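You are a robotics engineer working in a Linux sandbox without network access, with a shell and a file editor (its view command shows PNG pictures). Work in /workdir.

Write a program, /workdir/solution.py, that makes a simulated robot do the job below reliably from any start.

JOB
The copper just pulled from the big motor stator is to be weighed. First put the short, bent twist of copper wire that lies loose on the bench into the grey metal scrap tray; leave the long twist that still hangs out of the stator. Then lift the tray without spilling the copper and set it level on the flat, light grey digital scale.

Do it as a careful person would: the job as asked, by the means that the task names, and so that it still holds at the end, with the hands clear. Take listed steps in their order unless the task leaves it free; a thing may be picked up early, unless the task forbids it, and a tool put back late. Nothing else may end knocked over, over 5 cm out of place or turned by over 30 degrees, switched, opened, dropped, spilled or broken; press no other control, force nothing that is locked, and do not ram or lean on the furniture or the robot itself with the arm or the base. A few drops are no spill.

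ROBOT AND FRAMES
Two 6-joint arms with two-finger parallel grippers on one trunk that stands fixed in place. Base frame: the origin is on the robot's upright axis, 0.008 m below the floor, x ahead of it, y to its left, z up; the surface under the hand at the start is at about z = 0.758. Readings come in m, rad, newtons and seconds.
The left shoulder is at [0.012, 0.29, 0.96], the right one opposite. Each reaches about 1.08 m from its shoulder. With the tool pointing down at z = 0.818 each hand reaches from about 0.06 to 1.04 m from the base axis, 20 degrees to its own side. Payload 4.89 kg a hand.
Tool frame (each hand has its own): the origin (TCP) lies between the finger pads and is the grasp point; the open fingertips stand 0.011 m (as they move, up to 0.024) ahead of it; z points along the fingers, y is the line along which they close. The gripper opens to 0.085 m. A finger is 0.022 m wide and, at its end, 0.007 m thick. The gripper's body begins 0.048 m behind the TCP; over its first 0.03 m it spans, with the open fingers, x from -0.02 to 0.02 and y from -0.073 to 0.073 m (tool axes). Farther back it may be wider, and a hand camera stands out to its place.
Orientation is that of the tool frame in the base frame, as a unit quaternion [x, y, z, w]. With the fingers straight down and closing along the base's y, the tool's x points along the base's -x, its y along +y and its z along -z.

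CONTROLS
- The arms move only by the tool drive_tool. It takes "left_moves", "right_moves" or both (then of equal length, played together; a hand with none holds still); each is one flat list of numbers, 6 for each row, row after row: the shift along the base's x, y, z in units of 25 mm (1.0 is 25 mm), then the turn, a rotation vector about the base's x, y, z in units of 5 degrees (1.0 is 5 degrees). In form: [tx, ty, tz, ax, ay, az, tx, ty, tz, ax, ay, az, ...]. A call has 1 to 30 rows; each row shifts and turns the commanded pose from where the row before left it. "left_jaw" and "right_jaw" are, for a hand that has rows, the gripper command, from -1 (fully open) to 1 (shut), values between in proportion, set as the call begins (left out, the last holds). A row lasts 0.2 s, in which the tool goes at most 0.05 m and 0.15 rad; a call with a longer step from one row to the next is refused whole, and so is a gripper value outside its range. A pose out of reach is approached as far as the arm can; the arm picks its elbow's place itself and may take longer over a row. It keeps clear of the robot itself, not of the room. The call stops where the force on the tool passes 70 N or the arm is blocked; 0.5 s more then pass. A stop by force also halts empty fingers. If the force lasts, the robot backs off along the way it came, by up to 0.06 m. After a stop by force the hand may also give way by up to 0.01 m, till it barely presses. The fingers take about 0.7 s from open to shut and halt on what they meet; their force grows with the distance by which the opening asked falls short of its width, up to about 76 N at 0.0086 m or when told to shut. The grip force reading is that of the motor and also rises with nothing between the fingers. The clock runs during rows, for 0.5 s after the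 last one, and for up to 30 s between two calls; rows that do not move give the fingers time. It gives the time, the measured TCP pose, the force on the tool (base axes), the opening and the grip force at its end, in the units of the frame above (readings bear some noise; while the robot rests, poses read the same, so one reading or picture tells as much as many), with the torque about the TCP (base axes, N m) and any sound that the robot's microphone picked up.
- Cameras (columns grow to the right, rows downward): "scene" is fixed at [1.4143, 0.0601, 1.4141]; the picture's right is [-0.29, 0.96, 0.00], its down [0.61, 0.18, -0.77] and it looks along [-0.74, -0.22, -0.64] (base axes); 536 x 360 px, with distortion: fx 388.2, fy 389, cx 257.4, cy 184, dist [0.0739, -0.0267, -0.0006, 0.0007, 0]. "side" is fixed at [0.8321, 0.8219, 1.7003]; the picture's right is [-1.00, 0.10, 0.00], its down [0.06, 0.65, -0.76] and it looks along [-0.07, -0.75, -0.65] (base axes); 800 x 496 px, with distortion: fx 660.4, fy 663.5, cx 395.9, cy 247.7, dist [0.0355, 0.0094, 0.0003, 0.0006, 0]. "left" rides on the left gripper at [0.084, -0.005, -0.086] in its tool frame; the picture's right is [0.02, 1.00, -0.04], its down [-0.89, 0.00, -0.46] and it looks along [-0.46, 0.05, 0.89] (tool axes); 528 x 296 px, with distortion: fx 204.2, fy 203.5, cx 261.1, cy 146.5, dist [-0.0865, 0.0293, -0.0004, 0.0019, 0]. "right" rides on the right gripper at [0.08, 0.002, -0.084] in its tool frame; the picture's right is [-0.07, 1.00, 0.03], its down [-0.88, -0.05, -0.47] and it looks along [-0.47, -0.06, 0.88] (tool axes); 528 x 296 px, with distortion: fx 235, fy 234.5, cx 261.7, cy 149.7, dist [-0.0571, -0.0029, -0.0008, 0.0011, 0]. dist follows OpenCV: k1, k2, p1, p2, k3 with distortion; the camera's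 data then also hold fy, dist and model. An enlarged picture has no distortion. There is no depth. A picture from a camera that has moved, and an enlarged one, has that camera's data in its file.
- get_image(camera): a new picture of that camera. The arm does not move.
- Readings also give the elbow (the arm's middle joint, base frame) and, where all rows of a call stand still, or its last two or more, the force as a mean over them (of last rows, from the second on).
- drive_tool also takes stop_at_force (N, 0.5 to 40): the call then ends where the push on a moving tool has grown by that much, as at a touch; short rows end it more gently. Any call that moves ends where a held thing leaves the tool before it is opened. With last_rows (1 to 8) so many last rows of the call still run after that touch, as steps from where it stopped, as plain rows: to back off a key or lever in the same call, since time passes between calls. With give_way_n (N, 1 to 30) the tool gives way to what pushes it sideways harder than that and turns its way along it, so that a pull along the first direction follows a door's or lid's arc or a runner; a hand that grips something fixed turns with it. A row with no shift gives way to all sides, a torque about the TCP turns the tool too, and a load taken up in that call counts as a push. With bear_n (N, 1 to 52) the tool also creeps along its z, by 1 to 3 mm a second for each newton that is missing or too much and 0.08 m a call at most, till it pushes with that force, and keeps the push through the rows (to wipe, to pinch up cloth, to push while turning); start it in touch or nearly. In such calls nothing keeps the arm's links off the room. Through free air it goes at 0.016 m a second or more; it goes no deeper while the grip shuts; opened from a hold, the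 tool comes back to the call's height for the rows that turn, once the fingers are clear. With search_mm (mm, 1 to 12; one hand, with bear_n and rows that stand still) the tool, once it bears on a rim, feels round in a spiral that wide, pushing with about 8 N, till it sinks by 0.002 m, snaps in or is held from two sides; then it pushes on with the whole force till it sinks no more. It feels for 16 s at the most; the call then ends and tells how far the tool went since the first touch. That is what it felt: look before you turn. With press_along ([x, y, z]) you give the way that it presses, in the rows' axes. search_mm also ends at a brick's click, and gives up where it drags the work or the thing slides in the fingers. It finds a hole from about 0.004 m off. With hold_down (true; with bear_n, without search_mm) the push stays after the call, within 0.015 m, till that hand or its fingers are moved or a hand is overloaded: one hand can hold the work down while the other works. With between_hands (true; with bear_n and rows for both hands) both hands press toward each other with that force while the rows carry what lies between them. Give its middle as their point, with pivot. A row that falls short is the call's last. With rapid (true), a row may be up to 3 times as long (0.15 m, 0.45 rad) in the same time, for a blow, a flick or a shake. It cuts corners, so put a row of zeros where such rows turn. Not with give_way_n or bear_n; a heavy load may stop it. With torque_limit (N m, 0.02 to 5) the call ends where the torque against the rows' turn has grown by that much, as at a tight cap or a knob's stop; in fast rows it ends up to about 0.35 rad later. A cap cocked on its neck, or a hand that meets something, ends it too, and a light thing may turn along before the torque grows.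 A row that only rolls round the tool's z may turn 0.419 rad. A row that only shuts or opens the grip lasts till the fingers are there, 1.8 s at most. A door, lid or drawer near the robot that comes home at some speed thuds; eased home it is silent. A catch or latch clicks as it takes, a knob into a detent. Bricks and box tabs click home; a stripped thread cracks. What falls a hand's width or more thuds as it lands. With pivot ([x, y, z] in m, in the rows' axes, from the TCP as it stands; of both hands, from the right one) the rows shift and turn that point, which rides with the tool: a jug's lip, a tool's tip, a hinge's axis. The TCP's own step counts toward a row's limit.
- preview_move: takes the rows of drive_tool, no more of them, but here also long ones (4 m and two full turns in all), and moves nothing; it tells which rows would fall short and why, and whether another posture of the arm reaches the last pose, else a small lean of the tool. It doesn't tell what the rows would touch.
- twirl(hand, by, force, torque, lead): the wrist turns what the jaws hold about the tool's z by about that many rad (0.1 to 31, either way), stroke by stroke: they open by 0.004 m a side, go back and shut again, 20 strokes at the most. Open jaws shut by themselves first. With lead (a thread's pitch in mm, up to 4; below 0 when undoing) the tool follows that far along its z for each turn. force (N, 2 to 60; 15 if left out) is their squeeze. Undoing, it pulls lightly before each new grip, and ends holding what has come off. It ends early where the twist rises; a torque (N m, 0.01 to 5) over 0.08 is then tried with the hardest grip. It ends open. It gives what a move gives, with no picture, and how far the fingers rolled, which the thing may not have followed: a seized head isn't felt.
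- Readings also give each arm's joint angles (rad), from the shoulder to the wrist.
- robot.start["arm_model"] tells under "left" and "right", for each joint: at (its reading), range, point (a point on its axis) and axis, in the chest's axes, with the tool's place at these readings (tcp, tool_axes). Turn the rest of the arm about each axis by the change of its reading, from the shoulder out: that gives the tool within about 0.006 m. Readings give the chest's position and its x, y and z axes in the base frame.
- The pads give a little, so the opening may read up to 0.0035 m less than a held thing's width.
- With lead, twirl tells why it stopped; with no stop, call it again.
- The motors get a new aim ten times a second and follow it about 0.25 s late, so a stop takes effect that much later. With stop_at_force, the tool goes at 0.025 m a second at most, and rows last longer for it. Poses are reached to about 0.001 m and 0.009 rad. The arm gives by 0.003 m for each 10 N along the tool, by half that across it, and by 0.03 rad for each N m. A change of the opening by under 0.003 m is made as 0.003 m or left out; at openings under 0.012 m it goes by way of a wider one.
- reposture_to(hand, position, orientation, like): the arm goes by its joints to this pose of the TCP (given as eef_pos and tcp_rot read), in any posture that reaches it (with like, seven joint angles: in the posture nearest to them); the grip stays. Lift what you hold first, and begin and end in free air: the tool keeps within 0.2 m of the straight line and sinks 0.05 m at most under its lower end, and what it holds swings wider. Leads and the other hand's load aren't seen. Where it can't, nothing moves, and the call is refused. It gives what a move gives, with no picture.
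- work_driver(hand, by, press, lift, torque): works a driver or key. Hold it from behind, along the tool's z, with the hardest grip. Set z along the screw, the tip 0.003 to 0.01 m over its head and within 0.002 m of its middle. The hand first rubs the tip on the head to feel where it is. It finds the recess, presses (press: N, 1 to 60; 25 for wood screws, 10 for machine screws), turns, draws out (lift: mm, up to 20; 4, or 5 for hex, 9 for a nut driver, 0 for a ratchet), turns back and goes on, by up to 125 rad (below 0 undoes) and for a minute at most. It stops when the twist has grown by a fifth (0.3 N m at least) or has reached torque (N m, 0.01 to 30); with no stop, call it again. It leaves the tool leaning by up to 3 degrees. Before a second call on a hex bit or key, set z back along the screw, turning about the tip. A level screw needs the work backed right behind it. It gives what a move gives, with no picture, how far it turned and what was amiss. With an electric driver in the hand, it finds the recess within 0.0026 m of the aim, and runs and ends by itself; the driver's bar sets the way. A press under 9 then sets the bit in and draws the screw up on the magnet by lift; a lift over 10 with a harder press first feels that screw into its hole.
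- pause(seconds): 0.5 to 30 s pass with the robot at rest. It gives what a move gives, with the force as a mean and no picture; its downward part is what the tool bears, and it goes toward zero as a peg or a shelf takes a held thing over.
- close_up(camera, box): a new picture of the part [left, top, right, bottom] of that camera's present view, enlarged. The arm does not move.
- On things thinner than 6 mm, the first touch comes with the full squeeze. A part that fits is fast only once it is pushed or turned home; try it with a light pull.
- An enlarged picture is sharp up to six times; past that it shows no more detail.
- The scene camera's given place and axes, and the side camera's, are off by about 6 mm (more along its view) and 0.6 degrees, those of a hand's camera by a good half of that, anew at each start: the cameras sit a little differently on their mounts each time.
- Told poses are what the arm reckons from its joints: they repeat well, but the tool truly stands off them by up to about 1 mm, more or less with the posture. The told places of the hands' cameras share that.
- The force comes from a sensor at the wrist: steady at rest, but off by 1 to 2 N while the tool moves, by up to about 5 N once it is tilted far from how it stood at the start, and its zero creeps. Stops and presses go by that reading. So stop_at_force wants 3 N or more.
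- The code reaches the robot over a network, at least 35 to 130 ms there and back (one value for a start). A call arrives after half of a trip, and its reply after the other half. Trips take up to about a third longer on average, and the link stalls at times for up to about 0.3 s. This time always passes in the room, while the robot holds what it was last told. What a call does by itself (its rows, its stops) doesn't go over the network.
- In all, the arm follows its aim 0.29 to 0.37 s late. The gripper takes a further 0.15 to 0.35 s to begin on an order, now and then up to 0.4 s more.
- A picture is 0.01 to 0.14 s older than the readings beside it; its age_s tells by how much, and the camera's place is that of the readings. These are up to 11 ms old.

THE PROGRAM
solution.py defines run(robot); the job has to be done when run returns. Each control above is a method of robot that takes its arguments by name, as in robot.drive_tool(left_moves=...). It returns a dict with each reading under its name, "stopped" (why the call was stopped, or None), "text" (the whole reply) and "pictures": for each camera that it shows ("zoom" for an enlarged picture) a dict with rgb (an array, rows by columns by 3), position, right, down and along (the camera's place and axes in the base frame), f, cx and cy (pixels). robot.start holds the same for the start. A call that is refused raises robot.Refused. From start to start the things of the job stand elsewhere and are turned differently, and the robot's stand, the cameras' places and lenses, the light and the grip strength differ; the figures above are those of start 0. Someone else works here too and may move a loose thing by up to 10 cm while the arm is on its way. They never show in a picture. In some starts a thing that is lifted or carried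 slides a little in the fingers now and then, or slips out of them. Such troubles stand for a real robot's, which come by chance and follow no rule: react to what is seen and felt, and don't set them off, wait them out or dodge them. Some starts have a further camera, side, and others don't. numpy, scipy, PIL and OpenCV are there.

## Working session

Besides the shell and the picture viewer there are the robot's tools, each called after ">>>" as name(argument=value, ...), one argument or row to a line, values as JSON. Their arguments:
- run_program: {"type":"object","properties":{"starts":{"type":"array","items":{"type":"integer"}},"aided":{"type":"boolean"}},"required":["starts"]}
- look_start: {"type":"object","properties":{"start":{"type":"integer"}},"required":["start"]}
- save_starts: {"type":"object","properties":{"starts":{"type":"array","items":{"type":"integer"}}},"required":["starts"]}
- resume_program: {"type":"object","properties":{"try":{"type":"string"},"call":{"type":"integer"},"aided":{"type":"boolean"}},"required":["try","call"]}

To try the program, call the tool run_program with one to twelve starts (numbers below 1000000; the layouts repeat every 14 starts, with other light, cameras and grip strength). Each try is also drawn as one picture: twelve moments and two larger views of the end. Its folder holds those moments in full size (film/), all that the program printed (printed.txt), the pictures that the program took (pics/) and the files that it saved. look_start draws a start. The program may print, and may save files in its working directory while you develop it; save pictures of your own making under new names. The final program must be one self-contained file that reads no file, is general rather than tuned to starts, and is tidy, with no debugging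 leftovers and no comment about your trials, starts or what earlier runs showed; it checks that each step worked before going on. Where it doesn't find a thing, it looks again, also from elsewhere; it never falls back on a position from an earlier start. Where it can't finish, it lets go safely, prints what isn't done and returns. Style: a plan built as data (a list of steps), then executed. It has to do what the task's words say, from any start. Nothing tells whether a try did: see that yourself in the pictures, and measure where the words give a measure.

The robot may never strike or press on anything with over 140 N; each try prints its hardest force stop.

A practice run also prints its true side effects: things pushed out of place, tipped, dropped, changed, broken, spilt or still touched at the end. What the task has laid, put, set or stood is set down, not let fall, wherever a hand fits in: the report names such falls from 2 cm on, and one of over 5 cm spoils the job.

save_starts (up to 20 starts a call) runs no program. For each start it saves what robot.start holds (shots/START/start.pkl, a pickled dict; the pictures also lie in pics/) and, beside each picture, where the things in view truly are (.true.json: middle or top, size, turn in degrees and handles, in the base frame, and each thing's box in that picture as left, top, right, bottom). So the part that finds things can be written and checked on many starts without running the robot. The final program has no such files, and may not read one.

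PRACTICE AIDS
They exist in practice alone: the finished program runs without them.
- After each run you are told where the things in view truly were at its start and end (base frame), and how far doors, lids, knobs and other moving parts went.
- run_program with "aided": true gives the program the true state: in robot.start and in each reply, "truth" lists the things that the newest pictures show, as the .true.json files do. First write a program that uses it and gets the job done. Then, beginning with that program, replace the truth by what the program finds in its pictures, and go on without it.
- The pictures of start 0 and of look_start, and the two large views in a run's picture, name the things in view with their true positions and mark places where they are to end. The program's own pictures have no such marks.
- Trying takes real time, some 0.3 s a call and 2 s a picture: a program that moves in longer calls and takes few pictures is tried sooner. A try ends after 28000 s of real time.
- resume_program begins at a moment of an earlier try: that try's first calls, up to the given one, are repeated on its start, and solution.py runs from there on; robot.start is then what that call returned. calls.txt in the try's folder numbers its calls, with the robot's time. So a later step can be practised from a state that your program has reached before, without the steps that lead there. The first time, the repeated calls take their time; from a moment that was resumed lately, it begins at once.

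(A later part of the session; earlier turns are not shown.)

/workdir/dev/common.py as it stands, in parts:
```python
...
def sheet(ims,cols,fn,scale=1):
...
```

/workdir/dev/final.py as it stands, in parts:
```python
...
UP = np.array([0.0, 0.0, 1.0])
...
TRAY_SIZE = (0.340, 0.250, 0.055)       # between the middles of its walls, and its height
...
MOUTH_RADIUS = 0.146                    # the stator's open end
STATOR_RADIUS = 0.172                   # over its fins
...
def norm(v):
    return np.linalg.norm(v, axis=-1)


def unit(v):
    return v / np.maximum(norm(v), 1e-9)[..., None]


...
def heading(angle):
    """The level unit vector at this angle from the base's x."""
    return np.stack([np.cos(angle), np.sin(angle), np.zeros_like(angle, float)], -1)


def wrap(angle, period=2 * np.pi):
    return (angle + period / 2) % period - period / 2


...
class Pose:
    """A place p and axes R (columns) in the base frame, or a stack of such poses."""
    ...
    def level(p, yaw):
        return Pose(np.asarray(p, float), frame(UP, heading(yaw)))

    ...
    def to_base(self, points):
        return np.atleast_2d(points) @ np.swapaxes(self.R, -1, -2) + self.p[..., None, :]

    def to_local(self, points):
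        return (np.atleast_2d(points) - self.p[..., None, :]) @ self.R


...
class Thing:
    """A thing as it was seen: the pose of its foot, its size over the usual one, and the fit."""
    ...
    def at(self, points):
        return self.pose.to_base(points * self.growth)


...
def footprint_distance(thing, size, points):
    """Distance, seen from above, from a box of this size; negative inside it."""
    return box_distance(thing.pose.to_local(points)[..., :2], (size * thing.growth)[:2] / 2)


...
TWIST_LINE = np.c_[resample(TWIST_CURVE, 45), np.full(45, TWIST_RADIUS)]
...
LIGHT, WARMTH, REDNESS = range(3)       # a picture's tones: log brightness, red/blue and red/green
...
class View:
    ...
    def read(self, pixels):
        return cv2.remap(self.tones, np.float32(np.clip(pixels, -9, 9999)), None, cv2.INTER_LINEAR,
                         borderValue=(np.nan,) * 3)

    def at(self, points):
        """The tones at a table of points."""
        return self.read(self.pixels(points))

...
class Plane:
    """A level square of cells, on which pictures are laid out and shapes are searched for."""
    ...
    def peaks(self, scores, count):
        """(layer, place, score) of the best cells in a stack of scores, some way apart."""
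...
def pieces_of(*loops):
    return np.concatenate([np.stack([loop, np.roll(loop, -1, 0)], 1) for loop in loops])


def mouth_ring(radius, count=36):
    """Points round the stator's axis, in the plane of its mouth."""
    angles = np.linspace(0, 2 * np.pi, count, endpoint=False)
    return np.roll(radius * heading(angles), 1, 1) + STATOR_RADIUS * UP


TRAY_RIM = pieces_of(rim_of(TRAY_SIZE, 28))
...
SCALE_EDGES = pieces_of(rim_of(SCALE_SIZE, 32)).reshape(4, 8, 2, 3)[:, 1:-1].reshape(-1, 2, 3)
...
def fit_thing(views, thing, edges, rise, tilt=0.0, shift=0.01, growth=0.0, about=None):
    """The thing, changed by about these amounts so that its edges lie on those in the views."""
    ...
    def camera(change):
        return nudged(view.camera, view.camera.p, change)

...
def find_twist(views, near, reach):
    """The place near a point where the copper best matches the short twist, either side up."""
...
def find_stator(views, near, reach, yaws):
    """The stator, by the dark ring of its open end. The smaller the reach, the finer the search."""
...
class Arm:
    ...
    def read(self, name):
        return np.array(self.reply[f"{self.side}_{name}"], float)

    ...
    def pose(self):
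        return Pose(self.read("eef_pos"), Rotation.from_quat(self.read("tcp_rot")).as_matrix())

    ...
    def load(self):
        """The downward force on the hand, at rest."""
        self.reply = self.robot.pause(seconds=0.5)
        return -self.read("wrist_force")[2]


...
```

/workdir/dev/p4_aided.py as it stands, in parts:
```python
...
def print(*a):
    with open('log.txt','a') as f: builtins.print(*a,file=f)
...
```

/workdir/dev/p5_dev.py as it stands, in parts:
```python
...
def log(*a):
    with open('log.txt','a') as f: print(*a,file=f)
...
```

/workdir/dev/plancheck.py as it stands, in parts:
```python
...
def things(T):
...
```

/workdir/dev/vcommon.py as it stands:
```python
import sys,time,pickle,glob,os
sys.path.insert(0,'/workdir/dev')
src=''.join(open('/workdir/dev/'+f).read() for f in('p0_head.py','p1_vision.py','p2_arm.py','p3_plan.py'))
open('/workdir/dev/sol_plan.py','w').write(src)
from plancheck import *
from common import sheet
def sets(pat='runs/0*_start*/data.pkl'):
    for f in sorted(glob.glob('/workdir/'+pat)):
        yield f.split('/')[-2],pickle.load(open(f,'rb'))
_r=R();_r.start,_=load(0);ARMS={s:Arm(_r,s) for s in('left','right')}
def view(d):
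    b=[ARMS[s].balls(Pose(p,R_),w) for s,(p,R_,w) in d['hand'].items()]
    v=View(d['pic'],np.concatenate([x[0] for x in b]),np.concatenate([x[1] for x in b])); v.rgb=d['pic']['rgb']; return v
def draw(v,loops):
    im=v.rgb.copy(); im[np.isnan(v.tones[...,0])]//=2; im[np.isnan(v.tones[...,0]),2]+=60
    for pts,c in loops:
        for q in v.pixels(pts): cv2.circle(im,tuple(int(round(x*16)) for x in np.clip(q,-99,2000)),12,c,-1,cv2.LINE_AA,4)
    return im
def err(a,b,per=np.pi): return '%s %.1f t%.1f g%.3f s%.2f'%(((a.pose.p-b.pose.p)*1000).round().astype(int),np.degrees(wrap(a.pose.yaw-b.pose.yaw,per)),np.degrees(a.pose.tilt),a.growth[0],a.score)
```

```bash
cd /workdir && cat > dev/stats.py <<'E'
import sys,re,glob,pickle,numpy as np
sys.path.insert(0,'/workdir/dev')
def boxd(p,h):
    o=np.abs(p)-h; return np.linalg.norm(np.maximum(o,0))+min(o.max(),0)
for d in sorted(glob.glob('/workdir/runs/%s_start*'%sys.argv[1])):
    L=open(d+'/log.txt').read().split('\n'); step=''; S={}
    add=lambda k,v:S.setdefault(k,[]).append(v)
    for l in L:
        if l.startswith('STEP'): step=l[5:]
        m=re.search(r'(find_box|fit_thing|find_twist|find_stator) .*? s(-?[\d.]+)',l)
        if m: add((step[:14],m[1]),float(m[2]))
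        if 'true_camera' in l: add('cam','x' if 'None' in l else 'o')
        m=re.search(r'ERR \[(.*?)\] truetilt (\S+)',l)
        if m: add('err',[float(x) for x in m[1].split()]); add('tilt',int(m[2]))
        m=re.search(r"_jaw': 1.0.* w (\S+) (\S+)",l)
        if m: add('grip',float(m[2]))
        m=re.search(r"copper_in n=(\d+)",l)
        if m: add('cu',int(m[1]))
        if 'STATORERR' in l: S['st']=l[10:]
        if 'SETBACK' in l: add('sb',l[8:70])
        if 'PREVIEW' in l: add('pv',1)
    g=lambda a,b,f=min:'%.2f'%f(S[(a[:14],b)]) if (a[:14],b) in S else '-'
    D=pickle.load(open(d+'/data.pkl','rb')); T=D[-1]['T']; extra=''
    if 'scrap scale tare button' in T:
        t=T['copper scrap tray'];y=np.radians(t['yaw']);R=np.array([[np.cos(y),np.sin(y)],[-np.sin(y),np.cos(y)]])
        extra='btn %.0f off %.0f'%(1000*(boxd(R@(np.array(T['scrap scale tare button']['centre'][:2])-t['centre'][:2]),np.array([.171,.126]))-.009),1000*np.linalg.norm(np.array(T['scrap scale pan#top']['top'][:2])-t['centre'][:2]))
    print(d.split('start')[-1],'G%.0f'%S.get('grip',[0])[-1],'sv',g('survey the bench','find_box'),'st',g('find the stator','find_stator'),S.get('st',''),'tr',g('find the tray','fit_thing'),'tw',g('find the loose twist','find_twist'),g('grip the twist','find_twist'),'ov',g('bring it over the tray','find_box'),'sc',g('find the scale','fit_thing'),''.join(S.get('cam',[])),'trk',g("grip the tray's",'fit_thing'),g('lift the tray level','fit_thing'),g('carry it over the','fit_thing'),g('see it level on','fit_thing'),'cu',S.get('cu'),'e',np.abs(S['err']).max(0).astype(int) if 'err' in S else '','t',max(S.get('tilt',[0])),extra,'pv',len(S.get('pv',[])),S.get('sb',''))
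E
python3 dev/stats.py 017; sed -n '/STEP find the scale/,/STEP grip the tray/p' runs/017_start101/log.txt | cut -c1-260 | head -40; sed -n '/STEP find the scale/,/STEP survey/p' runs/017_start111/log.txt | cut -c1-200 | head -24
```

```text
101 G33 sv 0.54 st 0.60 [2. 7.] -3 bench err 0 tr 0.91 tw 0.82 0.77 ov 0.52 sc 0.88 ooo trk 0.70 0.70 0.69 0.73 cu [0, 392, 393, 366] e [6 4 3] t 2 btn 13 off 32 pv 0 ['find the scale the right hand has no free way']
102 G85 sv 0.62 st 0.61 [17.  3.] -6 bench err 0 tr 0.88 tw 0.83 0.77 ov 0.53 sc 0.89 ooo trk 0.71 0.69 0.68 0.60 cu [0, 395, 402] e [5 6 4] t 2 btn 6 off 29 pv 0 
103 G53 sv 0.66 st 0.60 [15. -2.] -4 bench err 1 tr 0.89 tw 0.84 0.81 ov 0.61 sc 0.87 ooo trk 0.79 0.78 0.75 0.75 cu [0, 388, 353] e [5 4 1] t 1 btn 13 off 31 pv 0 
105 G37 sv 0.64 st 0.63 [3. 5.] -10 bench err 0 tr 0.90 tw 0.89 0.85 ov 0.61 sc 0.88 ooo trk 0.69 0.72 0.73 0.71 cu [0, 390, 393] e [6 2 9] t 1 btn 9 off 28 pv 0 
106 G53 sv 0.62 st 0.62 [19.  8.] -2 bench err 0 tr 0.92 tw 0.88 0.80 ov 0.54 sc 0.90 ooo trk 0.76 0.76 0.71 0.74 cu [0, 429, 416] e [4 3 7] t 1 btn 13 off 30 pv 0 
107 G51 sv 0.76 st 0.61 [17.  6.] -9 bench err 1 tr 0.92 tw 0.85 0.81 ov 0.55 sc 0.62 ooo trk 0.67 0.68 0.64 0.75 cu [0, 388, 391] e [1 3 9] t 2 btn 14 off 33 pv 0 
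108 G56 sv 0.58 st 0.46 [-31.   9.] 20 bench err 0 tr 0.91 tw 0.82 0.74 ov 0.57 sc 0.90 ooo trk 0.78 0.77 0.75 0.80 cu [0, 404, 398] e [4 2 4] t 2 btn 12 off 35 pv 0 
109 G56 sv 0.56 st 0.69 [17.  7.] -4 bench err 1 tr 0.89 tw 0.88 0.83 ov 0.53 sc 0.89 ooo trk 0.72 0.71 0.76 0.74 cu [0, 392, 381] e [7 4 3] t 1 btn 13 off 34 pv 0 
110 G40 sv 0.77 st 0.70 [ 3. -1.] -5 bench err 1 tr 0.91 tw 0.86 0.85 ov 0.73 sc 0.89 ooo trk 0.81 0.78 0.76 0.74 cu [0, 454, 422] e [3 2 8] t 1 btn 10 off 28 pv 0 
111 G56 sv 0.57 st 0.53 [14.  6.] -7 bench err 0 tr 0.69 tw 0.88 0.80 ov 0.52 sc 0.53 ooo trk 0.71 0.70 0.54 0.59 cu [0, 390, 384, 380] e [ 7 11  9] t 2 btn 12 off 35 pv 0 ['find the scale the scale is not to be seen']
113 G29 sv 0.69 st 0.64 [-0. -6.] -1 bench err 1 tr 0.88 tw 0.94 0.90 ov 0.63 sc 0.89 ooo trk 0.82 0.81 0.75 0.77 cu [0, 417, 380] e [3 1 3] t 2 btn 11 off 33 pv 0 
114 G57 sv 0.53 st 0.54 [14.  9.] -6 bench err 1 tr 0.92 tw 0.94 0.88 ov 0.55 sc 0.90 ooo trk 0.80 0.78 0.73 0.77 cu [0, 461, 440] e [5 6 6] t 1 btn 14 off 37 pv 0 
STEP find the scale
SETBACK find the scale the right hand has no free way
    53 pause [0.8, 0.2, -0.8] [0.01, 0.12, 0.02] 0.085 0.1
STEP survey the bench
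    58 t111 right 14 {} [0.3397, -0.6092, 1.2731] lean12 w 0.085 0.0 [0.4, -1.1, 0.5] 
      find_box [ 0.6908 -0.7522  0.75  ] y0.0 t0.0 g1.000 s0.54 ; [ 0.9148 -1.3082  0.75  ] y176.0 t0.0 g1.000 s0.28 
      find_box [ 0.1948 -0.7242  0.75  ] y168.0 t0.0 g1.000 s0.67 ; [ 0.6148 -0.7442  0.75  ] y92.0 t0.0 g1.000 s0.37 
STEP find the stator
    61 t119 right 14 {} [0.1606, -0.6794, 1.2576] lean46 w 0.085 0.1 [0.0, -1.2, -0.8] 
      find_stator [ 0.3595 -0.9465  0.75  ] y110.0 t0.0 g1.000 s1.14 
    64 t127 right 27 {} [0.5616, -0.6916, 1.2411] lean46 w 0.085 0.1 [0.7, -0.1, 1.7] 
    67 t134 right 27 {} [0.0288, -0.8716, 1.2301] lean54 w 0.085 0.0 [-0.5, -1.7, -0.9] 
      find_stator [ 0.3595 -0.959   0.75  ] y114.6 t0.0 g1.000 s0.78 
      find_stator [ 0.3632 -0.9577  0.75  ] y116.3 t0.0 g1.000 s0.61 
STEP find the tray
    70 t143 right 30 {} [0.2519, -0.7273, 1.2345] lean26 w 0.085 0.0 [0.1, -0.4, -0.2] 
    71 t148 right 23 {} [0.6876, -0.7885, 1.0994] lean17 w 0.085 0.0 [0.6, 0.0, -0.3] 
      find_box [ 0.6908 -0.7482  0.7509] y0.0 t0.0 g1.000 s0.85 ; [ 0.7348 -0.8202  0.7509] y92.0 t0.0 g1.000 s0.27 
      fit_thing [ 0.6919 -0.7482  0.7496] y0.7 t0.0 g0.985 s0.91  ERR [ 1. -1. -2.] truetilt 0 low 0.751
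      copper_in n=393 
STEP find the scale
    74 t156 right 30 {} [0.2106, -0.6391, 1.1513] lean19 w 0.085 0.1 [1.4, -0.3, 0.9] 
    75 t160 right 15 {} [0.2077, -0.7759, 1.0661] lean20 w 0.085 0.0 [1.2, 0.0, 0.3] 
      find_box [ 0.1908 -0.7162  0.7509] y164.0 t0.0 g1.000 s0.89 ; [ 0.2308 -0.7242  0.7509] y168.0 t0.0 g1.000 s0.49 
      fit_thing [ 0.191  -0.7146  0.7491] y165.8 t0.0 g0.981 s0.88 
      find_clutter n=176 
STEP grip the tray's wall
STEP find the scale
    52 t89 left 20 {} [0.7259, 0.2255, 1.0711] lean17 w 0.0853 0.0 [0.6, 0.9, 0.1] 
      find_box [0.6953 0.2246 0.7414] y80.0 t0.0 g1.000 s0.85 ; [0.6713 0.1406 0.7414] y72.0 t0.0 g1.000 s0.14 
      fit_thing [0.6961 0.2191 0.7416] y80.6 t0.0 g1.002 s0.60 
    55 t94 left 12 {} [0.7416, 0.419, 1.1272] lean40 w 0.0853 0.0 [2.1, 0.6, 3.4] 
      find_box [0.6913 0.2286 0.7414] y80.0 t0.0 g1.000 s0.91 ; [0.4473 0.2726 0.7414] y88.0 t0.0 g1.000 s0.24 
      fit_thing [0.6922 0.2225 0.7415] y80.5 t0.0 g1.000 s0.53 
    58 t97 left 7 {} [0.6066, 0.3525, 1.1488] lean23 w 0.0853 0.1 [1.2, 0.3, 1.9] 
      find_box [0.6913 0.2286 0.7414] y80.0 t0.0 g1.000 s0.91 ; [0.7033 0.4286 0.7414] y4.0 t0.0 g1.000 s0.08 
      fit_thing [0.6861 0.2322 0.7416] y80.8 t0.0 g1.002 s0.53 
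    61 t102 left 16 {} [0.6067, -0.0067, 1.0996] lean43 w 0.0853 0.0 [-1.2, 0.7, -3.0] 
      find_box [0.6953 0.2206 0.7414] y80.0 t0.0 g1.000 s0.98 ; [0.3873 0.4286 0.7414] y80.0 t0.0 g1.000 s0.04 
      fit_thing [0.6971 0.212  0.7424] y80.5 t0.0 g1.011 s0.70 
SETBACK find the scale the scale is not to be seen
    63 pause [-1.1, 0.6, -3.3] [0.26, -0.05, -0.06] 0.0853 0.0
STEP survey the bench
STEP find the scale
    83 t134 left 19 {} [0.7412, 0.2388, 1.0697] lean19 w 0.0853 0.0 [-0.4, 1.5, 0.8] 
      find_box [0.6933 0.2226 0.7414] y80.0 t0.0 g1.000 s0.83 ; [0.4293 0.1346 0.7414] y52.0 t0.0 g1.000 s0.11 
      fit_thing [0.6965 0.2193 0.7416] y80.7 t0.0 g1.002 s0.60 
    86 t138 left 12 {} [0.7435, 0.4199, 1.1273] lean40 w 0.0853 0.0 [2.1, 0.6, 3.0] 
      find_box [0.6893 0.2266 0.7414] y80.0 t0.0 g1.000 s0.93 ; [0.4453 0.2746 0.7414] y92.0 t0.0 g1.000 s0.22 
      fit_thing [0.6899 0.2255 0.7398] y80.3 t0.0 g0.980 s0.78 
      find_clutter n=188 
```

```bash
cd /workdir && grep -E "STEP|fit_thing|true_cam|END" runs/017_start111/log.txt | cut -c1-140; cd dev; cat > v6.py <<'E'
from vcommon import *
ims=[]
for n,D in list(sets('runs/017_start111/data.pkl'))+list(sets('runs/017_start107/data.pkl')):
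  print(n,{k:v.get('size') for k,v in D[-1]['T'].items() if 'scrap' in k})
  for d in [d for d in D if d['tag'].startswith('find the scale')][:2]+[d for d in D if d['tag'].startswith('lay it')][:1]:
        v=view(d); tray,scale,tw,st,z=things(d['T'])
        im=draw(v,[(scale.at(SCALE_EDGES).reshape(-1,3),(255,0,0)),(tray.at(TRAY_RIM).reshape(-1,3),(255,0,0))])
        ims.append(cv2.resize(im[:200,130:400],None,fx=2,fy=2,interpolation=cv2.INTER_CUBIC))
sheet(ims,3,'a.png')
E
python3 v6.py
```

```text
STEP raise the hands
STEP survey the bench
STEP find the stator
STEP find the tray
      fit_thing [0.7068 0.7115 0.7495] y91.4 t0.0 g0.995 s0.69  ERR [-7. 10.  9.] truetilt 0 low 0.741
STEP find the loose twist
STEP grip the twist
STEP bring it over the tray
STEP lay it in the tray
      fit_thing [0.7123 0.7053 0.7397] y91.4 t0.0 g0.980 s0.92  ERR [-2.  4. -1.] truetilt 0 low 0.741
STEP find the scale
      fit_thing [0.6961 0.2191 0.7416] y80.6 t0.0 g1.002 s0.60 
      fit_thing [0.6922 0.2225 0.7415] y80.5 t0.0 g1.000 s0.53 
      fit_thing [0.6861 0.2322 0.7416] y80.8 t0.0 g1.002 s0.53 
      fit_thing [0.6971 0.212  0.7424] y80.5 t0.0 g1.011 s0.70 
STEP survey the bench
STEP find the stator
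STEP find the tray
      fit_thing [0.7124 0.7049 0.7397] y91.5 t0.0 g0.980 s0.92  ERR [-2.  4. -1.] truetilt 0 low 0.741
STEP find the scale
      fit_thing [0.6965 0.2193 0.7416] y80.7 t0.0 g1.002 s0.60 
      fit_thing [0.6899 0.2255 0.7398] y80.3 t0.0 g0.980 s0.78 
STEP grip the tray's wall
      true_camera [ 0.3603 -0.3802  1.3133] 
      true_camera [1.097  0.0363 1.5871] 
      true_camera [0.0999 0.8701 1.5356] 
      fit_thing [0.7126 0.7052 0.7389] y91.5 t0.3 g0.980 s0.71  ERR [-1.  4. -2.] truetilt 0 low 0.741
STEP lift the tray level
      fit_thing [0.7138 0.7052 0.7489] y91.7 t0.8 g0.980 s0.72  ERR [-1.  4. -2.] truetilt 1 low 0.747
      fit_thing [0.7126 0.7052 0.7918] y91.8 t1.9 g0.980 s0.70  ERR [-0.  4. -2.] truetilt 2 low 0.789
STEP carry it over the scale
      fit_thing [0.7092 0.6521 0.7816] y82.7 t0.8 g0.980 s0.65  ERR [ 2.  6. -4.] truetilt 0 low 0.784
      fit_thing [0.7018 0.6002 0.783 ] y72.9 t0.8 g0.980 s0.54  ERR [ 3. 10. -5.] truetilt 1 low 0.785
      fit_thing [0.6836 0.543  0.7839] y70.8 t0.8 g0.980 s0.59  ERR [ 3. 10. -5.] truetilt 1 low 0.785
      fit_thing [0.661  0.4875 0.7855] y68.3 t0.3 g0.980 s0.65  ERR [-1.  9. -4.] truetilt 0 low 0.788
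      fit_thing [0.6482 0.4369 0.7836] y67.1 t0.6 g0.980 s0.64  ERR [-1. 10. -2.] truetilt 0 low 0.784
      fit_thing [0.6466 0.3765 0.7845] y58.7 t0.5 g0.980 s0.70  ERR [-0.  7. -2.] truetilt 0 low 0.784
      fit_thing [0.6606 0.3282 0.7801] y46.8 t0.2 g0.980 s0.68  ERR [ 3. 11. -5.] truetilt 1 low 0.782
      fit_thing [0.6643 0.2639 0.7779] y34.3 t1.1 g0.980 s0.64  ERR [ 2.  6. -0.] truetilt 1 low 0.775
STEP set it down
STEP see it level on the scale
      fit_thing [0.6677 0.2663 0.7585] y35.8 t0.6 g0.980 s0.59  ERR [ 2.  4. -1.] truetilt 0 low 0.759
STEP take the hand away
END bench 0.7413963914707551 stator [0.9204 0.3731 0.75  ] y-157.4 t0.0 g1.000 s0.53 scale [0.6899 0.2255 0.7398] y-99.7 t0.0 g0.980 s0.78
017_start111 {'copper scrap tray#top': [0.328, 0.238], 'copper scrap tray': [0.343, 0.253, 0.055], 'scrap scale pan#top': [0.146, 0.14], 'scrap scale tare button': None, 'scrap scale': [0.17, 0.22, 0.018]}
017_start107 {'copper scrap tray#top': [0.328, 0.238], 'copper scrap tray': [0.343, 0.253, 0.055], 'scrap scale pan#top': [0.146, 0.14], 'scrap scale': [0.17, 0.22, 0.018], 'scrap scale tare button': None}
```

View /workdir/dev/a.png

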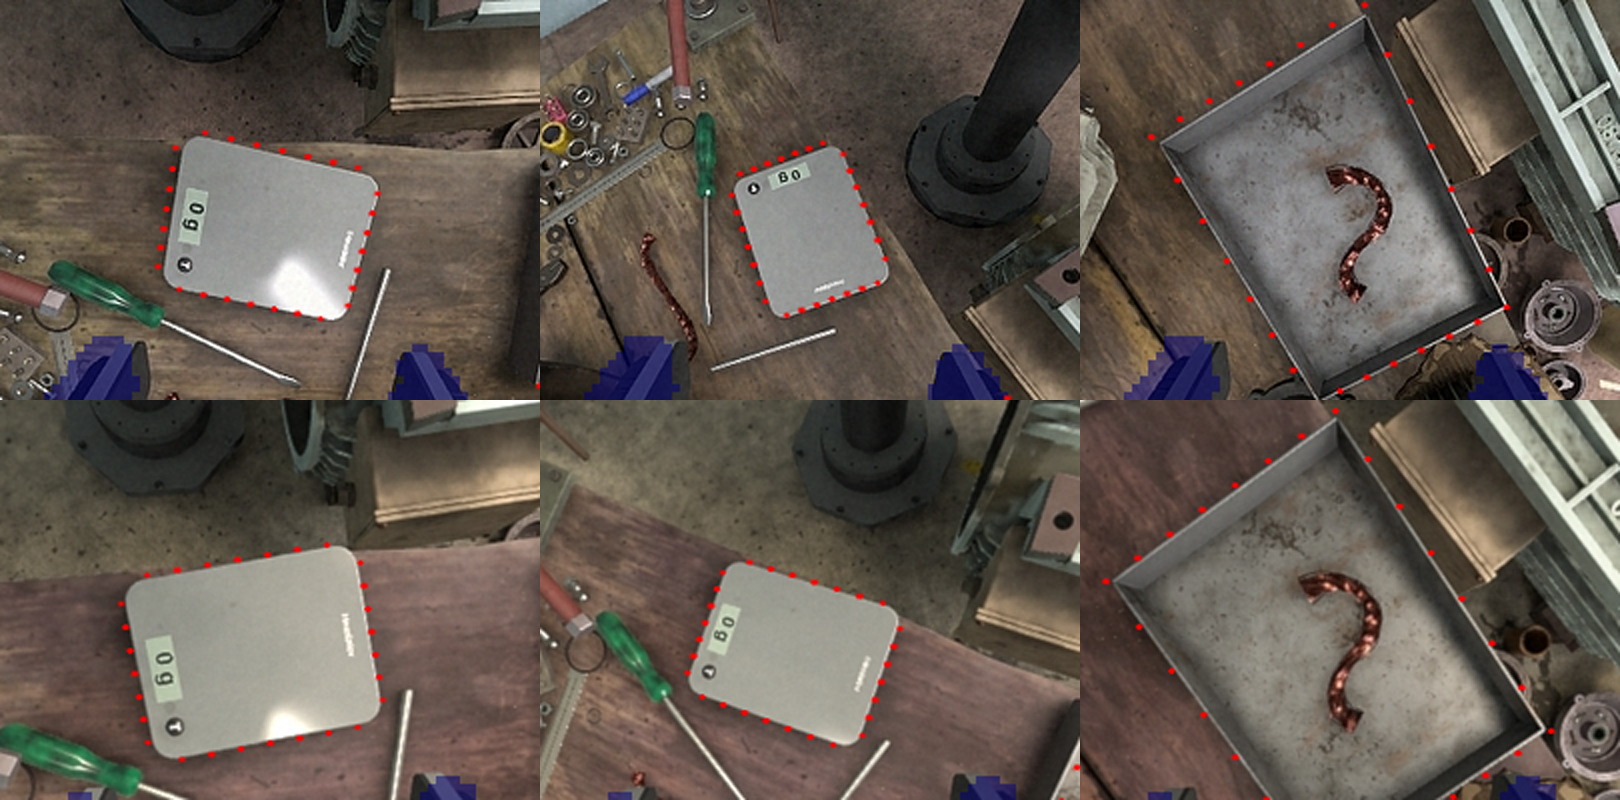

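```bash
cd /workdir/dev; cat > v7.py <<'E'
from vcommon import *
sizes=set()
for n,D in sets():
    try: sizes.add(str({k:v.get('size') for k,v in sorted(D[-1]['T'].items()) if k in('copper scrap tray','scrap scale')}))
    except Exception as e: pass
print(sizes)
for n,D in sets('runs/017_start*/data.pkl'):
    out=n
    for tag in('find the tray','find the scale'):
        d=[d for d in D if d['tag'].startswith(tag)][0]
        v=view(d); tray,scale,tw,st,z=things(d['T'])
        th,E=(tray,TRAY_RIM) if 'tray' in tag else (scale,SCALE_EDGES)
        f=fit_thing([v],th,E,rise=.01,shift=.006)
        out+=' %s cam-frame err %s s%.2f tilt%.0f'%(d['cam'],((f.pose.p-th.pose.p)@v.camera.R*1000).round(),f.score,180-np.degrees(v.camera.tilt))
    print(out)
E
python3 v7.py
```

```text
{"{'copper scrap tray': [0.343, 0.253, 0.055], 'scrap scale': [0.17, 0.22, 0.018]}"}
017_start101 right cam-frame err [ 0. -2.  8.] s0.91 tilt9 right cam-frame err [ 0. -1. 11.] s0.89 tilt10
017_start102 right cam-frame err [-6. -1.  1.] s0.88 tilt37 right cam-frame err [-4. -2.  1.] s0.89 tilt6
017_start103 right cam-frame err [ 4. -1.  5.] s0.89 tilt21 right cam-frame err [ 4. -1.  5.] s0.88 tilt3
017_start105 right cam-frame err [-5. -1.  6.] s0.90 tilt6 right cam-frame err [-5. -3.  8.] s0.89 tilt8
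017_start106 right cam-frame err [-2. -2. -1.] s0.92 tilt2 right cam-frame err [-3. -2.  7.] s0.90 tilt4
017_start107 left cam-frame err [-1. -1. 11.] s0.92 tilt5 left cam-frame err [ 0. -1. 15.] s0.90 tilt3
017_start108 left cam-frame err [-4.  1.  4.] s0.91 tilt8 left cam-frame err [-3.  0.  6.] s0.90 tilt8
017_start109 right cam-frame err [ 1. -4. -4.] s0.89 tilt36 right cam-frame err [ 2. -3. -5.] s0.89 tilt5
017_start110 right cam-frame err [-1. -1.  5.] s0.91 tilt37 right cam-frame err [-1. -2. 10.] s0.90 tilt7
017_start111 left cam-frame err [ 3.  1. 11.] s0.93 tilt12 left cam-frame err [ 3. -0. 18.] s0.91 tilt12
017_start113 right cam-frame err [ 1.  0. -0.] s0.89 tilt7 right cam-frame err [1. 1. 1.] s0.89 tilt11
017_start114 right cam-frame err [-5. -1. -1.] s0.91 tilt32 right cam-frame err [-4. -3.  3.] s0.90 tilt9
```

```bash
cd /workdir/dev; grep find_stator ../runs/017_start108/log.txt; cat > v8.py <<'E'
from vcommon import *
import re
ims=[]
for s in (108,107,102):
  for n,D in sets('runs/017_start%d/data.pkl'%s):
    m=re.search(r'END.*stator \[(.*?)\] y(\S+)',open('/workdir/runs/%s/log.txt'%n).read())
    est=Thing(Pose.level([float(x) for x in m[1].split()],np.radians(float(m[2]))),np.ones(3),0)
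    for d in [d for d in D if d['tag'].startswith('find the stator')][:3]:
        v=view(d); tray,scale,tw,st,z=things(d['T'])
        ims.append(draw(v,[(st.at(mouth_ring(MOUTH_RADIUS)),(0,255,0)),(est.at(mouth_ring(MOUTH_RADIUS)),(255,0,0))]))
sheet(ims,3,'a.png')
E
python3 v8.py
```

```text
      find_stator [0.5004 0.9162 0.75  ] y-90.0 t0.0 g1.000 s1.09 
      find_stator [0.5129 0.9162 0.75  ] y-90.0 t0.0 g1.000 s0.60 
      find_stator [0.5129 0.9149 0.75  ] y-88.3 t0.0 g1.000 s0.46 
```

View /workdir/dev/a.png

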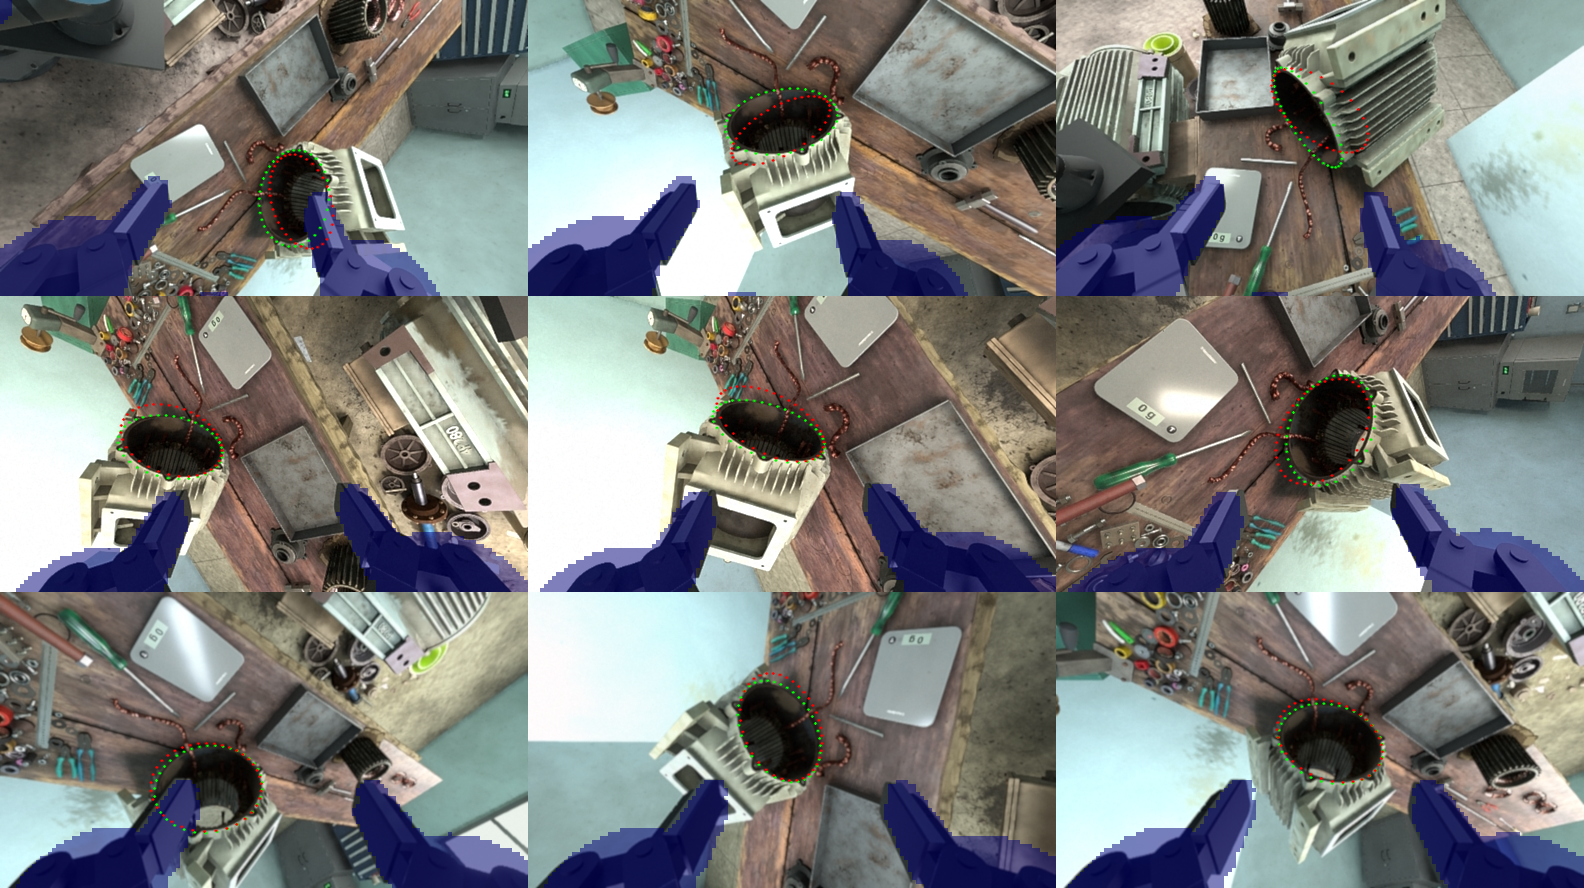

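```bash
cd /workdir/dev; cat > v8.py <<'E'
from vcommon import *
def fs(views, near, reach, yaws, mode):
    plane = Plane(near, reach, reach / 24)
    places, band = plane.points.reshape(-1, 1, 3), 0.003 + plane.cell / 2
    rings = np.concatenate([mouth_ring(MOUTH_RADIUS + out, 24) for out in (-band, band)])
    scores = np.zeros((len(yaws), len(places)))
    for view in views:
        usual = np.nanmedian(view.tones[..., LIGHT])
        towards = unit(view.camera.p - places[:, 0] - STATOR_RADIUS * UP)
        for score, yaw in zip(scores, yaws):
            light = view.at(places + Pose.level((0, 0, 0), yaw).to_base(rings))[..., LIGHT]
            inside, outside = np.split(light, 2, 1)
            k,dk,vis=mode
            match = np.tanh(k * (outside - inside)) + max(band / 0.015,dk) * np.tanh(usual - 0.3 - inside)
            if vis==2: match = np.tanh(k * (outside - inside)) + dk*np.minimum(np.tanh(usual - 0.3 - inside),0.2)
            w=np.clip(4 * towards @ heading(yaw) - 0.6, 0, 1) if vis==0 else (towards@heading(yaw)>0)
            score += w * np.nan_to_num(match).mean(1)
    layer, place, score = plane.peaks(scores.reshape(-1, *plane.points.shape[:2]), 1)[0]
    return Thing(Pose.level(place, yaws[layer]), np.ones(3), score / len(views))
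RING=pieces_of(mouth_ring(MOUTH_RADIUS))
def e(a,st): return '%3d %3d %3d s%.2f|'%(*(st.pose.to_local(a.pose.p)[0,:2]*1000).round(),np.degrees(wrap(a.pose.yaw-st.pose.yaw)),a.score)
if __name__=='__main__':
  for n,D in sets('runs/01[67]_start*/data.pkl'):
    ds=[d for d in D if d['tag'].startswith('find the stator')][:3]; V=[view(d) for d in ds]; tray,scale,tw,st,z=things(ds[-1]['T'])
    s0=find_stator(V[:1],np.r_[((tray.pose.p+scale.pose.p)/2)[:2],.75],.5,np.radians(np.arange(0,360,10)))
    out=n[-3:]+' '+e(s0,st)
    for mode in ((3,0,1),(6,0,1),(6,1,2),(10,2,2)):
        s=s0
        for reach,swing in((.15,.8),(.03,.15)): s=fs(V,s.pose.p,reach,s.pose.yaw+np.linspace(-swing,swing,21),mode)
        out+=e(s,st)
    out+=e(fit_thing(V,s,RING,rise=.006,shift=.015),st)
    print(out)
E
python3 v8.py
```

```text
rt0 -24  -4   7 s1.25|  4   5  -8 s0.62|  8   8  -2 s0.75|  8   8  -2 s0.79|  8   8  -2 s1.05|-16   2   0 s0.55|
rt6 -27  -7  22 s1.34| 20   1  -4 s0.64| 21   2  -4 s0.77| 18   0  -4 s0.80| 18   0  -4 s1.00| -6   3   1 s0.60|
101  22   3 -19 s1.07|  4   5  -2 s0.60|  4   5  -2 s0.71|  0   0   0 s0.76|  0   0   0 s0.98|-11  -7  -1 s0.58|
102  37  13 -18 s1.11| 17   3  -6 s0.61| 17   3  -6 s0.73| 17   3  -6 s0.78| 17   4  -5 s0.99| -5 -13  -6 s0.53|
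103  20  10  -7 s1.27| 15  -1  -5 s0.59| 15  -3  -4 s0.73| 16  -3  -4 s0.76| 14  -2  -3 s0.99| -6 -21  -3 s0.51|
105  12   2 -15 s1.30|  3   6 -10 s0.63|  3   6 -10 s0.77|  3   6 -10 s0.81|  3   6 -10 s1.08|-15  -9  -4 s0.50|
106  37  -5 -21 s1.21| 21   8  -2 s0.62| 22   8  -4 s0.73| 22   8  -4 s0.78| 21   8  -4 s1.02|  3 -12  -1 s0.61|
107   5  -7  -2 s1.33|  3   6   0 s0.62| 19   2 -10 s0.74| 19   2 -10 s0.77| 19   2  -9 s0.96| -8   0  -3 s0.54|
108 -29  -3  18 s1.09| 10  14  -2 s0.57| 16  13  -6 s0.65|  9  12  -2 s0.68| 27   4 -10 s0.91| 17   6  -6 s0.47|
109  34  12  -8 s1.17| 17   7  -4 s0.69| 17   7  -4 s0.81| 17   7  -4 s0.85| 17   7  -4 s1.10| 12   2  -2 s0.52|
110 -35  -5  19 s1.07|  4   0  -4 s0.70|  4   0  -4 s0.80|  4   0  -4 s0.84|  5   7  -4 s1.08|  1  -5   0 s0.64|
111  20  -3   0 s1.22| 37   0 -16 s0.54| 36   0 -18 s0.66| 36   0 -17 s0.65| 36   0 -17 s0.80| 29 -21 -19 s0.50|
113   7  11 -11 s1.01| -1  -6   0 s0.64| 10  -3  -5 s0.74|  2  -6   0 s0.80|  3  -5   0 s1.04| -7  -6  -1 s0.64|
114 -41  18  28 s1.08| 13  10  -5 s0.54| 13  10  -6 s0.66| 13  10  -6 s0.68| 19  10 -11 s0.90|  7  -3  -3 s0.54|
```

```bash
cd /workdir/dev; python3 - <<'E'
s=open('v8.py').read()
s=s.replace("((3,0,1),(6,0,1),(6,1,2),(10,2,2))","((3,0,0),(3,0,1),(1.5,0,1),(.7,0,1),(.7,0.2,2))")
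s=s.replace("    out+=e(fit_thing(V,s,RING,rise=.006,shift=.015),st)\n","")
s=s.replace("st.pose.to_local(a.pose.p)[0,:2]*1000","(st.pose.to_local(a.at(np.array([0,-.1,0])))[0,:2]+(0,.1))*1000")
s=s.replace("print(out)","print(out,'%.3f'%z)")
open('v8.py','w').write(s)
E
python3 v8.py
```

```text
rt0 -10  -3   7 s1.25|  3   7   2 s0.54|-11   6  -8 s0.62|-11   6  -8 s0.48| -3   1  -3 s0.35| -3   1  -3 s0.24| 0.758
rt6  11   0  22 s1.34| 12   1  -4 s0.64| 12   1  -4 s0.64|  3   7 -10 s0.50|  2   9 -10 s0.34| 12   1  -3 s0.27| 0.744
101 -11   9 -19 s1.07| -1   5  -2 s0.60|  0   5  -2 s0.60| -4   6  -3 s0.48| -4   7  -3 s0.34|  1  -2   0 s0.26| 0.751
102   4  19 -18 s1.11|  5   4  -6 s0.61|  5   4  -6 s0.61|  4   4  -6 s0.46|  3   5  -6 s0.31|  3   4  -5 s0.23| 0.745
103   6  11  -7 s1.27|  6   0  -5 s0.59|  6   0  -5 s0.59|  7   1  -5 s0.46|  8   3  -2 s0.32|  9   1  -1 s0.23| 0.748
105 -14   6 -15 s1.30|-15   8 -10 s0.63|-15   8 -10 s0.63|-15   7 -10 s0.49|-12   7  -9 s0.35| -5   2  -3 s0.25| 0.759
106   1   1 -21 s1.21| 15   8  -2 s0.62| 15   8  -2 s0.62| 15   8  -1 s0.48|  8  10  -4 s0.34| 15   8  -1 s0.25| 0.742
107   1  -7  -2 s1.33|  2   6   0 s0.62|  2   6   0 s0.62|  3   0   0 s0.52|  2   0   0 s0.37|  3  -1   1 s0.30| 0.758
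108   2   2  18 s1.09|  2  15  19 s0.46|  6  14  -2 s0.57|  5  12  -3 s0.44| 11   3   0 s0.30| 11   3   0 s0.23| 0.743
109  20  13  -8 s1.17|  9   7  -4 s0.69|  9   7  -4 s0.69|  9   7  -4 s0.53|  7   7  -5 s0.36|  8   6  -4 s0.26| 0.746
110  -1   1  19 s1.07| -5   0  -4 s0.70| -5   0  -4 s0.70| -4   0  -3 s0.55| -5  -1  -2 s0.38| -2  -5   0 s0.30| 0.758
111  20  -3   0 s1.22|  9   4 -16 s0.54|  9   4 -16 s0.54|  7   3  -6 s0.42|  5   4  -6 s0.29|  5   3  -6 s0.23| 0.741
113 -12  13 -11 s1.01| -2  -6   0 s0.64| -2  -6   0 s0.64|  0  -6   0 s0.51|  1  -4   0 s0.34|  0  -6   0 s0.28| 0.754
114   7  31  28 s1.08|  3  10  -5 s0.54|  3  10  -5 s0.54|  3  10  -5 s0.40|  4  10  -6 s0.27| 10   6  -3 s0.20| 0.743
```

```bash
cd /workdir/dev; cat > v9.py <<'E'
from v8 import *
def fs(views, near, reach, yaws, mode):
    plane = Plane(near, reach, reach / 24)
    places, band = plane.points.reshape(-1, 1, 3), 0.003 + plane.cell / 2
    rings = np.concatenate([mouth_ring(MOUTH_RADIUS + out, 24) for out in (-band, band)])
    scores = np.zeros((len(yaws), len(places)))
    for view in views:
        dark = np.nanmedian(view.tones[..., LIGHT])-0.5
        towards = unit(view.camera.p - places[:, 0] - STATOR_RADIUS * UP)
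        for score, yaw in zip(scores, yaws):
            light = view.at(places + Pose.level((0, 0, 0), yaw).to_base(rings))[..., LIGHT]
            inside, outside = np.split(light, 2, 1)
            match = np.tanh(0.7 * (outside - inside)) - mode[0] * np.maximum(inside-dark,0)
            score += (towards@heading(yaw)>mode[1]) * np.nan_to_num(match).mean(1)
    P=plane.peaks(scores.reshape(-1, *plane.points.shape[:2]), 30)
    layer, place, score = P[0]
    fs.second=max([p[2] for p in P if norm(p[1]-place)>.15]+[0])
    return Thing(Pose.level(place, yaws[layer]), np.ones(3), score / len(views))
for n,D in sets('runs/01[67]_start*/data.pkl'):
    ds=[d for d in D if d['tag'].startswith('find the stator')][:3]; V=[view(d) for d in ds]; tray,scale,tw,st,z=things(ds[-1]['T'])
    out=n[-3:]+' '
    for mode in ((.2,.1),(.5,.1)):
        s=fs(V[:1],np.r_[((tray.pose.p+scale.pose.p)/2)[:2],.75],.5,np.radians(np.arange(0,360,10)),mode); out+=e(s,st)+'%.2f'%fs.second
        for reach,swing in((.15,.8),(.03,.15)): s=fs(V,s.pose.p,reach,s.pose.yaw+np.linspace(-swing,swing,21),mode)
        out+=e(s,st)
    print(out)
E
python3 v9.py
```

```text
rt0   7   1  17 s0.37|0.27 -2   1  -3 s0.20|  7   1  17 s0.37|0.24 -2   1  -3 s0.20|
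rt6   5   2   2 s0.46|0.20 12   0  -3 s0.23|  5   2   2 s0.46|0.20 12   0  -3 s0.21|
101   5  13   0 s0.35|0.25  0   0   0 s0.23|  5  13   0 s0.35|0.20  0   0   0 s0.22|
102  21  14  -9 s0.35|0.26  4   4  -5 s0.19|  1  11  -9 s0.34|0.19  5   4  -5 s0.18|
103  -5 -17  -7 s0.37|0.20  9   1  -1 s0.19| -5 -17  -7 s0.36|0.19  9   0  -1 s0.19|
105 -14   6 -15 s0.39|0.23 -5   2  -3 s0.21|-14   6 -15 s0.39|0.22 -5   3  -3 s0.21|
106  11  16 -11 s0.39|0.26 15   8  -1 s0.21| 11  16 -11 s0.39|0.23 15   8  -1 s0.20|
107   1  -7  -2 s0.49|0.29  3  -1   1 s0.26|  1  -7  -2 s0.49|0.26  2  -1   0 s0.25|
108  16  -1 -12 s0.39|0.20  9   3  -1 s0.19| 16  -1 -12 s0.39|0.17  9   3  -1 s0.17|
109  20  13  -8 s0.37|0.26  8   6  -4 s0.22| 20  13  -8 s0.36|0.22  8   6  -4 s0.22|
110 -18  -3   9 s0.35|0.25 -2  -5   0 s0.26|-18  -3   9 s0.34|0.21  0  -5   0 s0.25|
111   3  -2 -10 s0.45|0.27  5   3  -6 s0.19|  3  -2 -10 s0.42|0.24  5   3  -5 s0.14|
113   5  11  -1 s0.34|0.26  0  -6   0 s0.24|  5  11  -1 s0.34|0.23  0  -6   0 s0.24|
114  12   1 -11 s0.34|0.25 11   5  -3 s0.16| 12   1 -11 s0.34|0.21 11   5  -3 s0.15|
```

```bash
cd /workdir; for s in $(ls shots | sort -n); do echo -n "$s:$(ls shots/$s/pics | grep -c 'side.png') "; done; echo; grep -l "left the tool" runs/*/log.txt runs/*/printed.txt 2>/dev/null; grep -h "left the tool" runs/*/log.txt runs/*/printed.txt | cut -c1-300 | head; for r in runs/017_*; do echo $r $(sed -n '/STEP grip the twist/,/STEP find the scale/p' $r/log.txt | grep -E "stop_at_force" | sed -E 's/.*\[[^,]*, [^,]*, ([^]]*)\] lean([0-9]+) w ([^ ]+) ([^ ]+).*/z\1 l\2 w\3 f\4/'); done
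```

```text
0:1 1:1 2:1 3:1 4:1 5:1 6:1 7:1 8:1 9:1 10:1 11:1 12:1 13:1 14:1 15:1 16:1 17:1 18:1 19:1 
runs/012_start6/printed.txt
runs/013_start6/printed.txt
<run_path>.Setback: the left hand did not get there (stopped in row 3 (left hand): the held thing left the tool; the commanded pose is now the measured one)
bank t199 L 11.4 M 1.27 w 0.0320 tilt 0 0.748 [-1. 97. 83.] | lift t202 L 11.1 M 1.31 w 0.0320 tilt 1 0.751 [-1. 97. 83.] | lift t206 L 11.9 M 1.27 w 0.0320 tilt 2 0.786 [-0. 96. 83.] | g left the tool; the commanded pose is now the measured one)
runs/017_start101 z0.775 l16 w0.0421 f0.0 z0.7801 l16 w0.0183 f37.1
runs/017_start102 z0.7685 l12 w0.0424 f0.1 z0.774 l12 w0.0176 f43.3
runs/017_start103 z0.773 l16 w0.0424 f0.1 z0.7778 l16 w0.0185 f33.1
runs/017_start105 z0.7822 l8 w0.0424 f0.1 z0.7873 l8 w0.0177 f40.1
runs/017_start106 z0.7662 l16 w0.042 f0.1 z0.7719 l16 w0.0178 f27.8
runs/017_start107 z0.7828 l16 w0.0421 f0.0 z0.788 l16 w0.0184 f27.9
runs/017_start108 z0.7674 l16 w0.0423 f0.0 z0.7725 l16 w0.0179 f34.9
runs/017_start109 z0.7716 l16 w0.0425 f0.1 z0.7767 l16 w0.0184 f34.7
runs/017_start110 z0.7823 l12 w0.0421 f0.3 z0.7875 l12 w0.0179 f25.7
runs/017_start111 z0.7655 l16 w0.0415 f0.1 z0.7703 l16 w0.0185 f35.2
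runs/017_start113 z0.7787 l16 w0.0425 f0.0 z0.784 l16 w0.0175 f32.6
runs/017_start114 z0.7679 l16 w0.042 f0.1 z0.7736 l16 w0.018 f33.9
```

```bash
cd /workdir/dev; cat > moved.py <<'E'
import pickle,glob,sys,numpy as np
for f in sorted(glob.glob('/workdir/runs/%s_start*/data.pkl'%sys.argv[1])):
    D=pickle.load(open(f,'rb')); out=f.split('/')[-2]
    for name,until in(('pulled copper coil','bring it'),('copper scrap tray','lift the'),('scrap scale pan#top','zzz'),('steel bar','zzz')):
        P=[]
        for d in D:
            if d['tag'].startswith(until): break
            if name in d['T']: P.append(d['T'][name].get('centre',d['T'][name].get('top')))
        out+=' %s %.0f'%(name[:12],1000*np.linalg.norm(np.ptp(P,axis=0)) if P else -1)
    print(out)
E
python3 moved.py '01[67]'
```

```text
016_start0 pulled coppe 0 copper scrap 0 scrap scale  0 steel bar 0
016_start6 pulled coppe 0 copper scrap 0 scrap scale  0 steel bar 0
017_start101 pulled coppe 0 copper scrap 1 scrap scale  0 steel bar 0
017_start102 pulled coppe 0 copper scrap 0 scrap scale  0 steel bar 0
017_start103 pulled coppe 0 copper scrap 0 scrap scale  0 steel bar 0
017_start105 pulled coppe 0 copper scrap 0 scrap scale  0 steel bar 0
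017_start106 pulled coppe 0 copper scrap 0 scrap scale  0 steel bar 0
017_start107 pulled coppe 0 copper scrap 0 scrap scale  0 steel bar 0
017_start108 pulled coppe 0 copper scrap 0 scrap scale  0 steel bar 0
017_start109 pulled coppe 0 copper scrap 0 scrap scale  0 steel bar 0
017_start110 pulled coppe 0 copper scrap 0 scrap scale  0 steel bar 0
017_start111 pulled coppe 0 copper scrap 0 scrap scale  0 steel bar 0
017_start113 pulled coppe 0 copper scrap 0 scrap scale  0 steel bar 0
017_start114 pulled coppe 0 copper scrap 0 scrap scale  0 steel bar 0
```

```bash
cd /workdir/dev; cat > v10.py <<'E'
from vcommon import *
seen={}
for n,D in sets('runs/017_start1*/data.pkl'):
    T=D[8]['T']; tray,scale,tw,st,z=things(T)
    for k,t in D[-1]['T'].items():
        if 'foot_top_z' in t and t['foot_top_z'][1]-z>.06 and k not in seen and 'tray' not in k: seen[k]=(tray.pose.to_local(t['centre'])[0].round(2),round(t['foot_top_z'][1]-z,3),t.get('size'))
    out=n
    for d in D:
        if (d['tag'].startswith('lay it') or d['tag'].startswith('see it')) and d['pic']['position'][2]<1.3 and d['cam'] in('left','right') and d['pic']['f']<300:
            v=view(d); tray,scale,tw,st,z=things(d['T']); t=time.time()
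            f=find_twist([v],tray.pose.p+.003*UP,.17); out+=' s%.2f in%.3f %.1fs'%(f.score,footprint_distance(tray,TRAY_SIZE,f.at(TWIST_LINE)).max(),time.time()-t)
    print(out)
for k,v in seen.items(): print(k,v)
E
python3 v10.py
```

```text
017_start101 s0.91 in-0.068 0.5s s0.90 in-0.065 0.5s
017_start102 s0.92 in-0.049 0.4s s0.92 in-0.040 0.4s s0.92 in-0.043 0.6s
017_start103 s0.91 in-0.075 0.4s s0.89 in-0.073 0.5s
017_start105 s0.93 in-0.057 0.5s s0.93 in-0.062 0.4s s0.92 in-0.067 0.5s
017_start106 s0.92 in-0.064 0.5s s0.91 in-0.066 0.5s
017_start107 s0.91 in-0.064 0.4s s0.91 in-0.064 0.4s
017_start108 s0.90 in-0.066 0.4s s0.91 in-0.068 0.4s
017_start109 s0.90 in-0.039 0.4s s0.90 in-0.041 0.5s s0.93 in-0.035 0.5s
017_start110 s0.91 in-0.061 0.5s s0.92 in-0.061 0.5s s0.91 in-0.061 0.6s
017_start111 s0.91 in-0.062 0.5s s0.90 in-0.062 0.6s
017_start113 s0.93 in-0.065 0.5s s0.92 in-0.061 0.5s
017_start114 s0.95 in-0.063 0.5s s0.94 in-0.072 0.5s
small stator (array([-0.32, -0.03,  0.08]), 0.154, [0.156, 0.156, 0.15])
bearing housing (array([-0.21,  0.18,  0.04]), 0.072, [0.15, 0.167, 0.072])
motor stator (array([0.24, 0.38, 0.21]), 0.417, [0.453, 0.36, 0.417])
```

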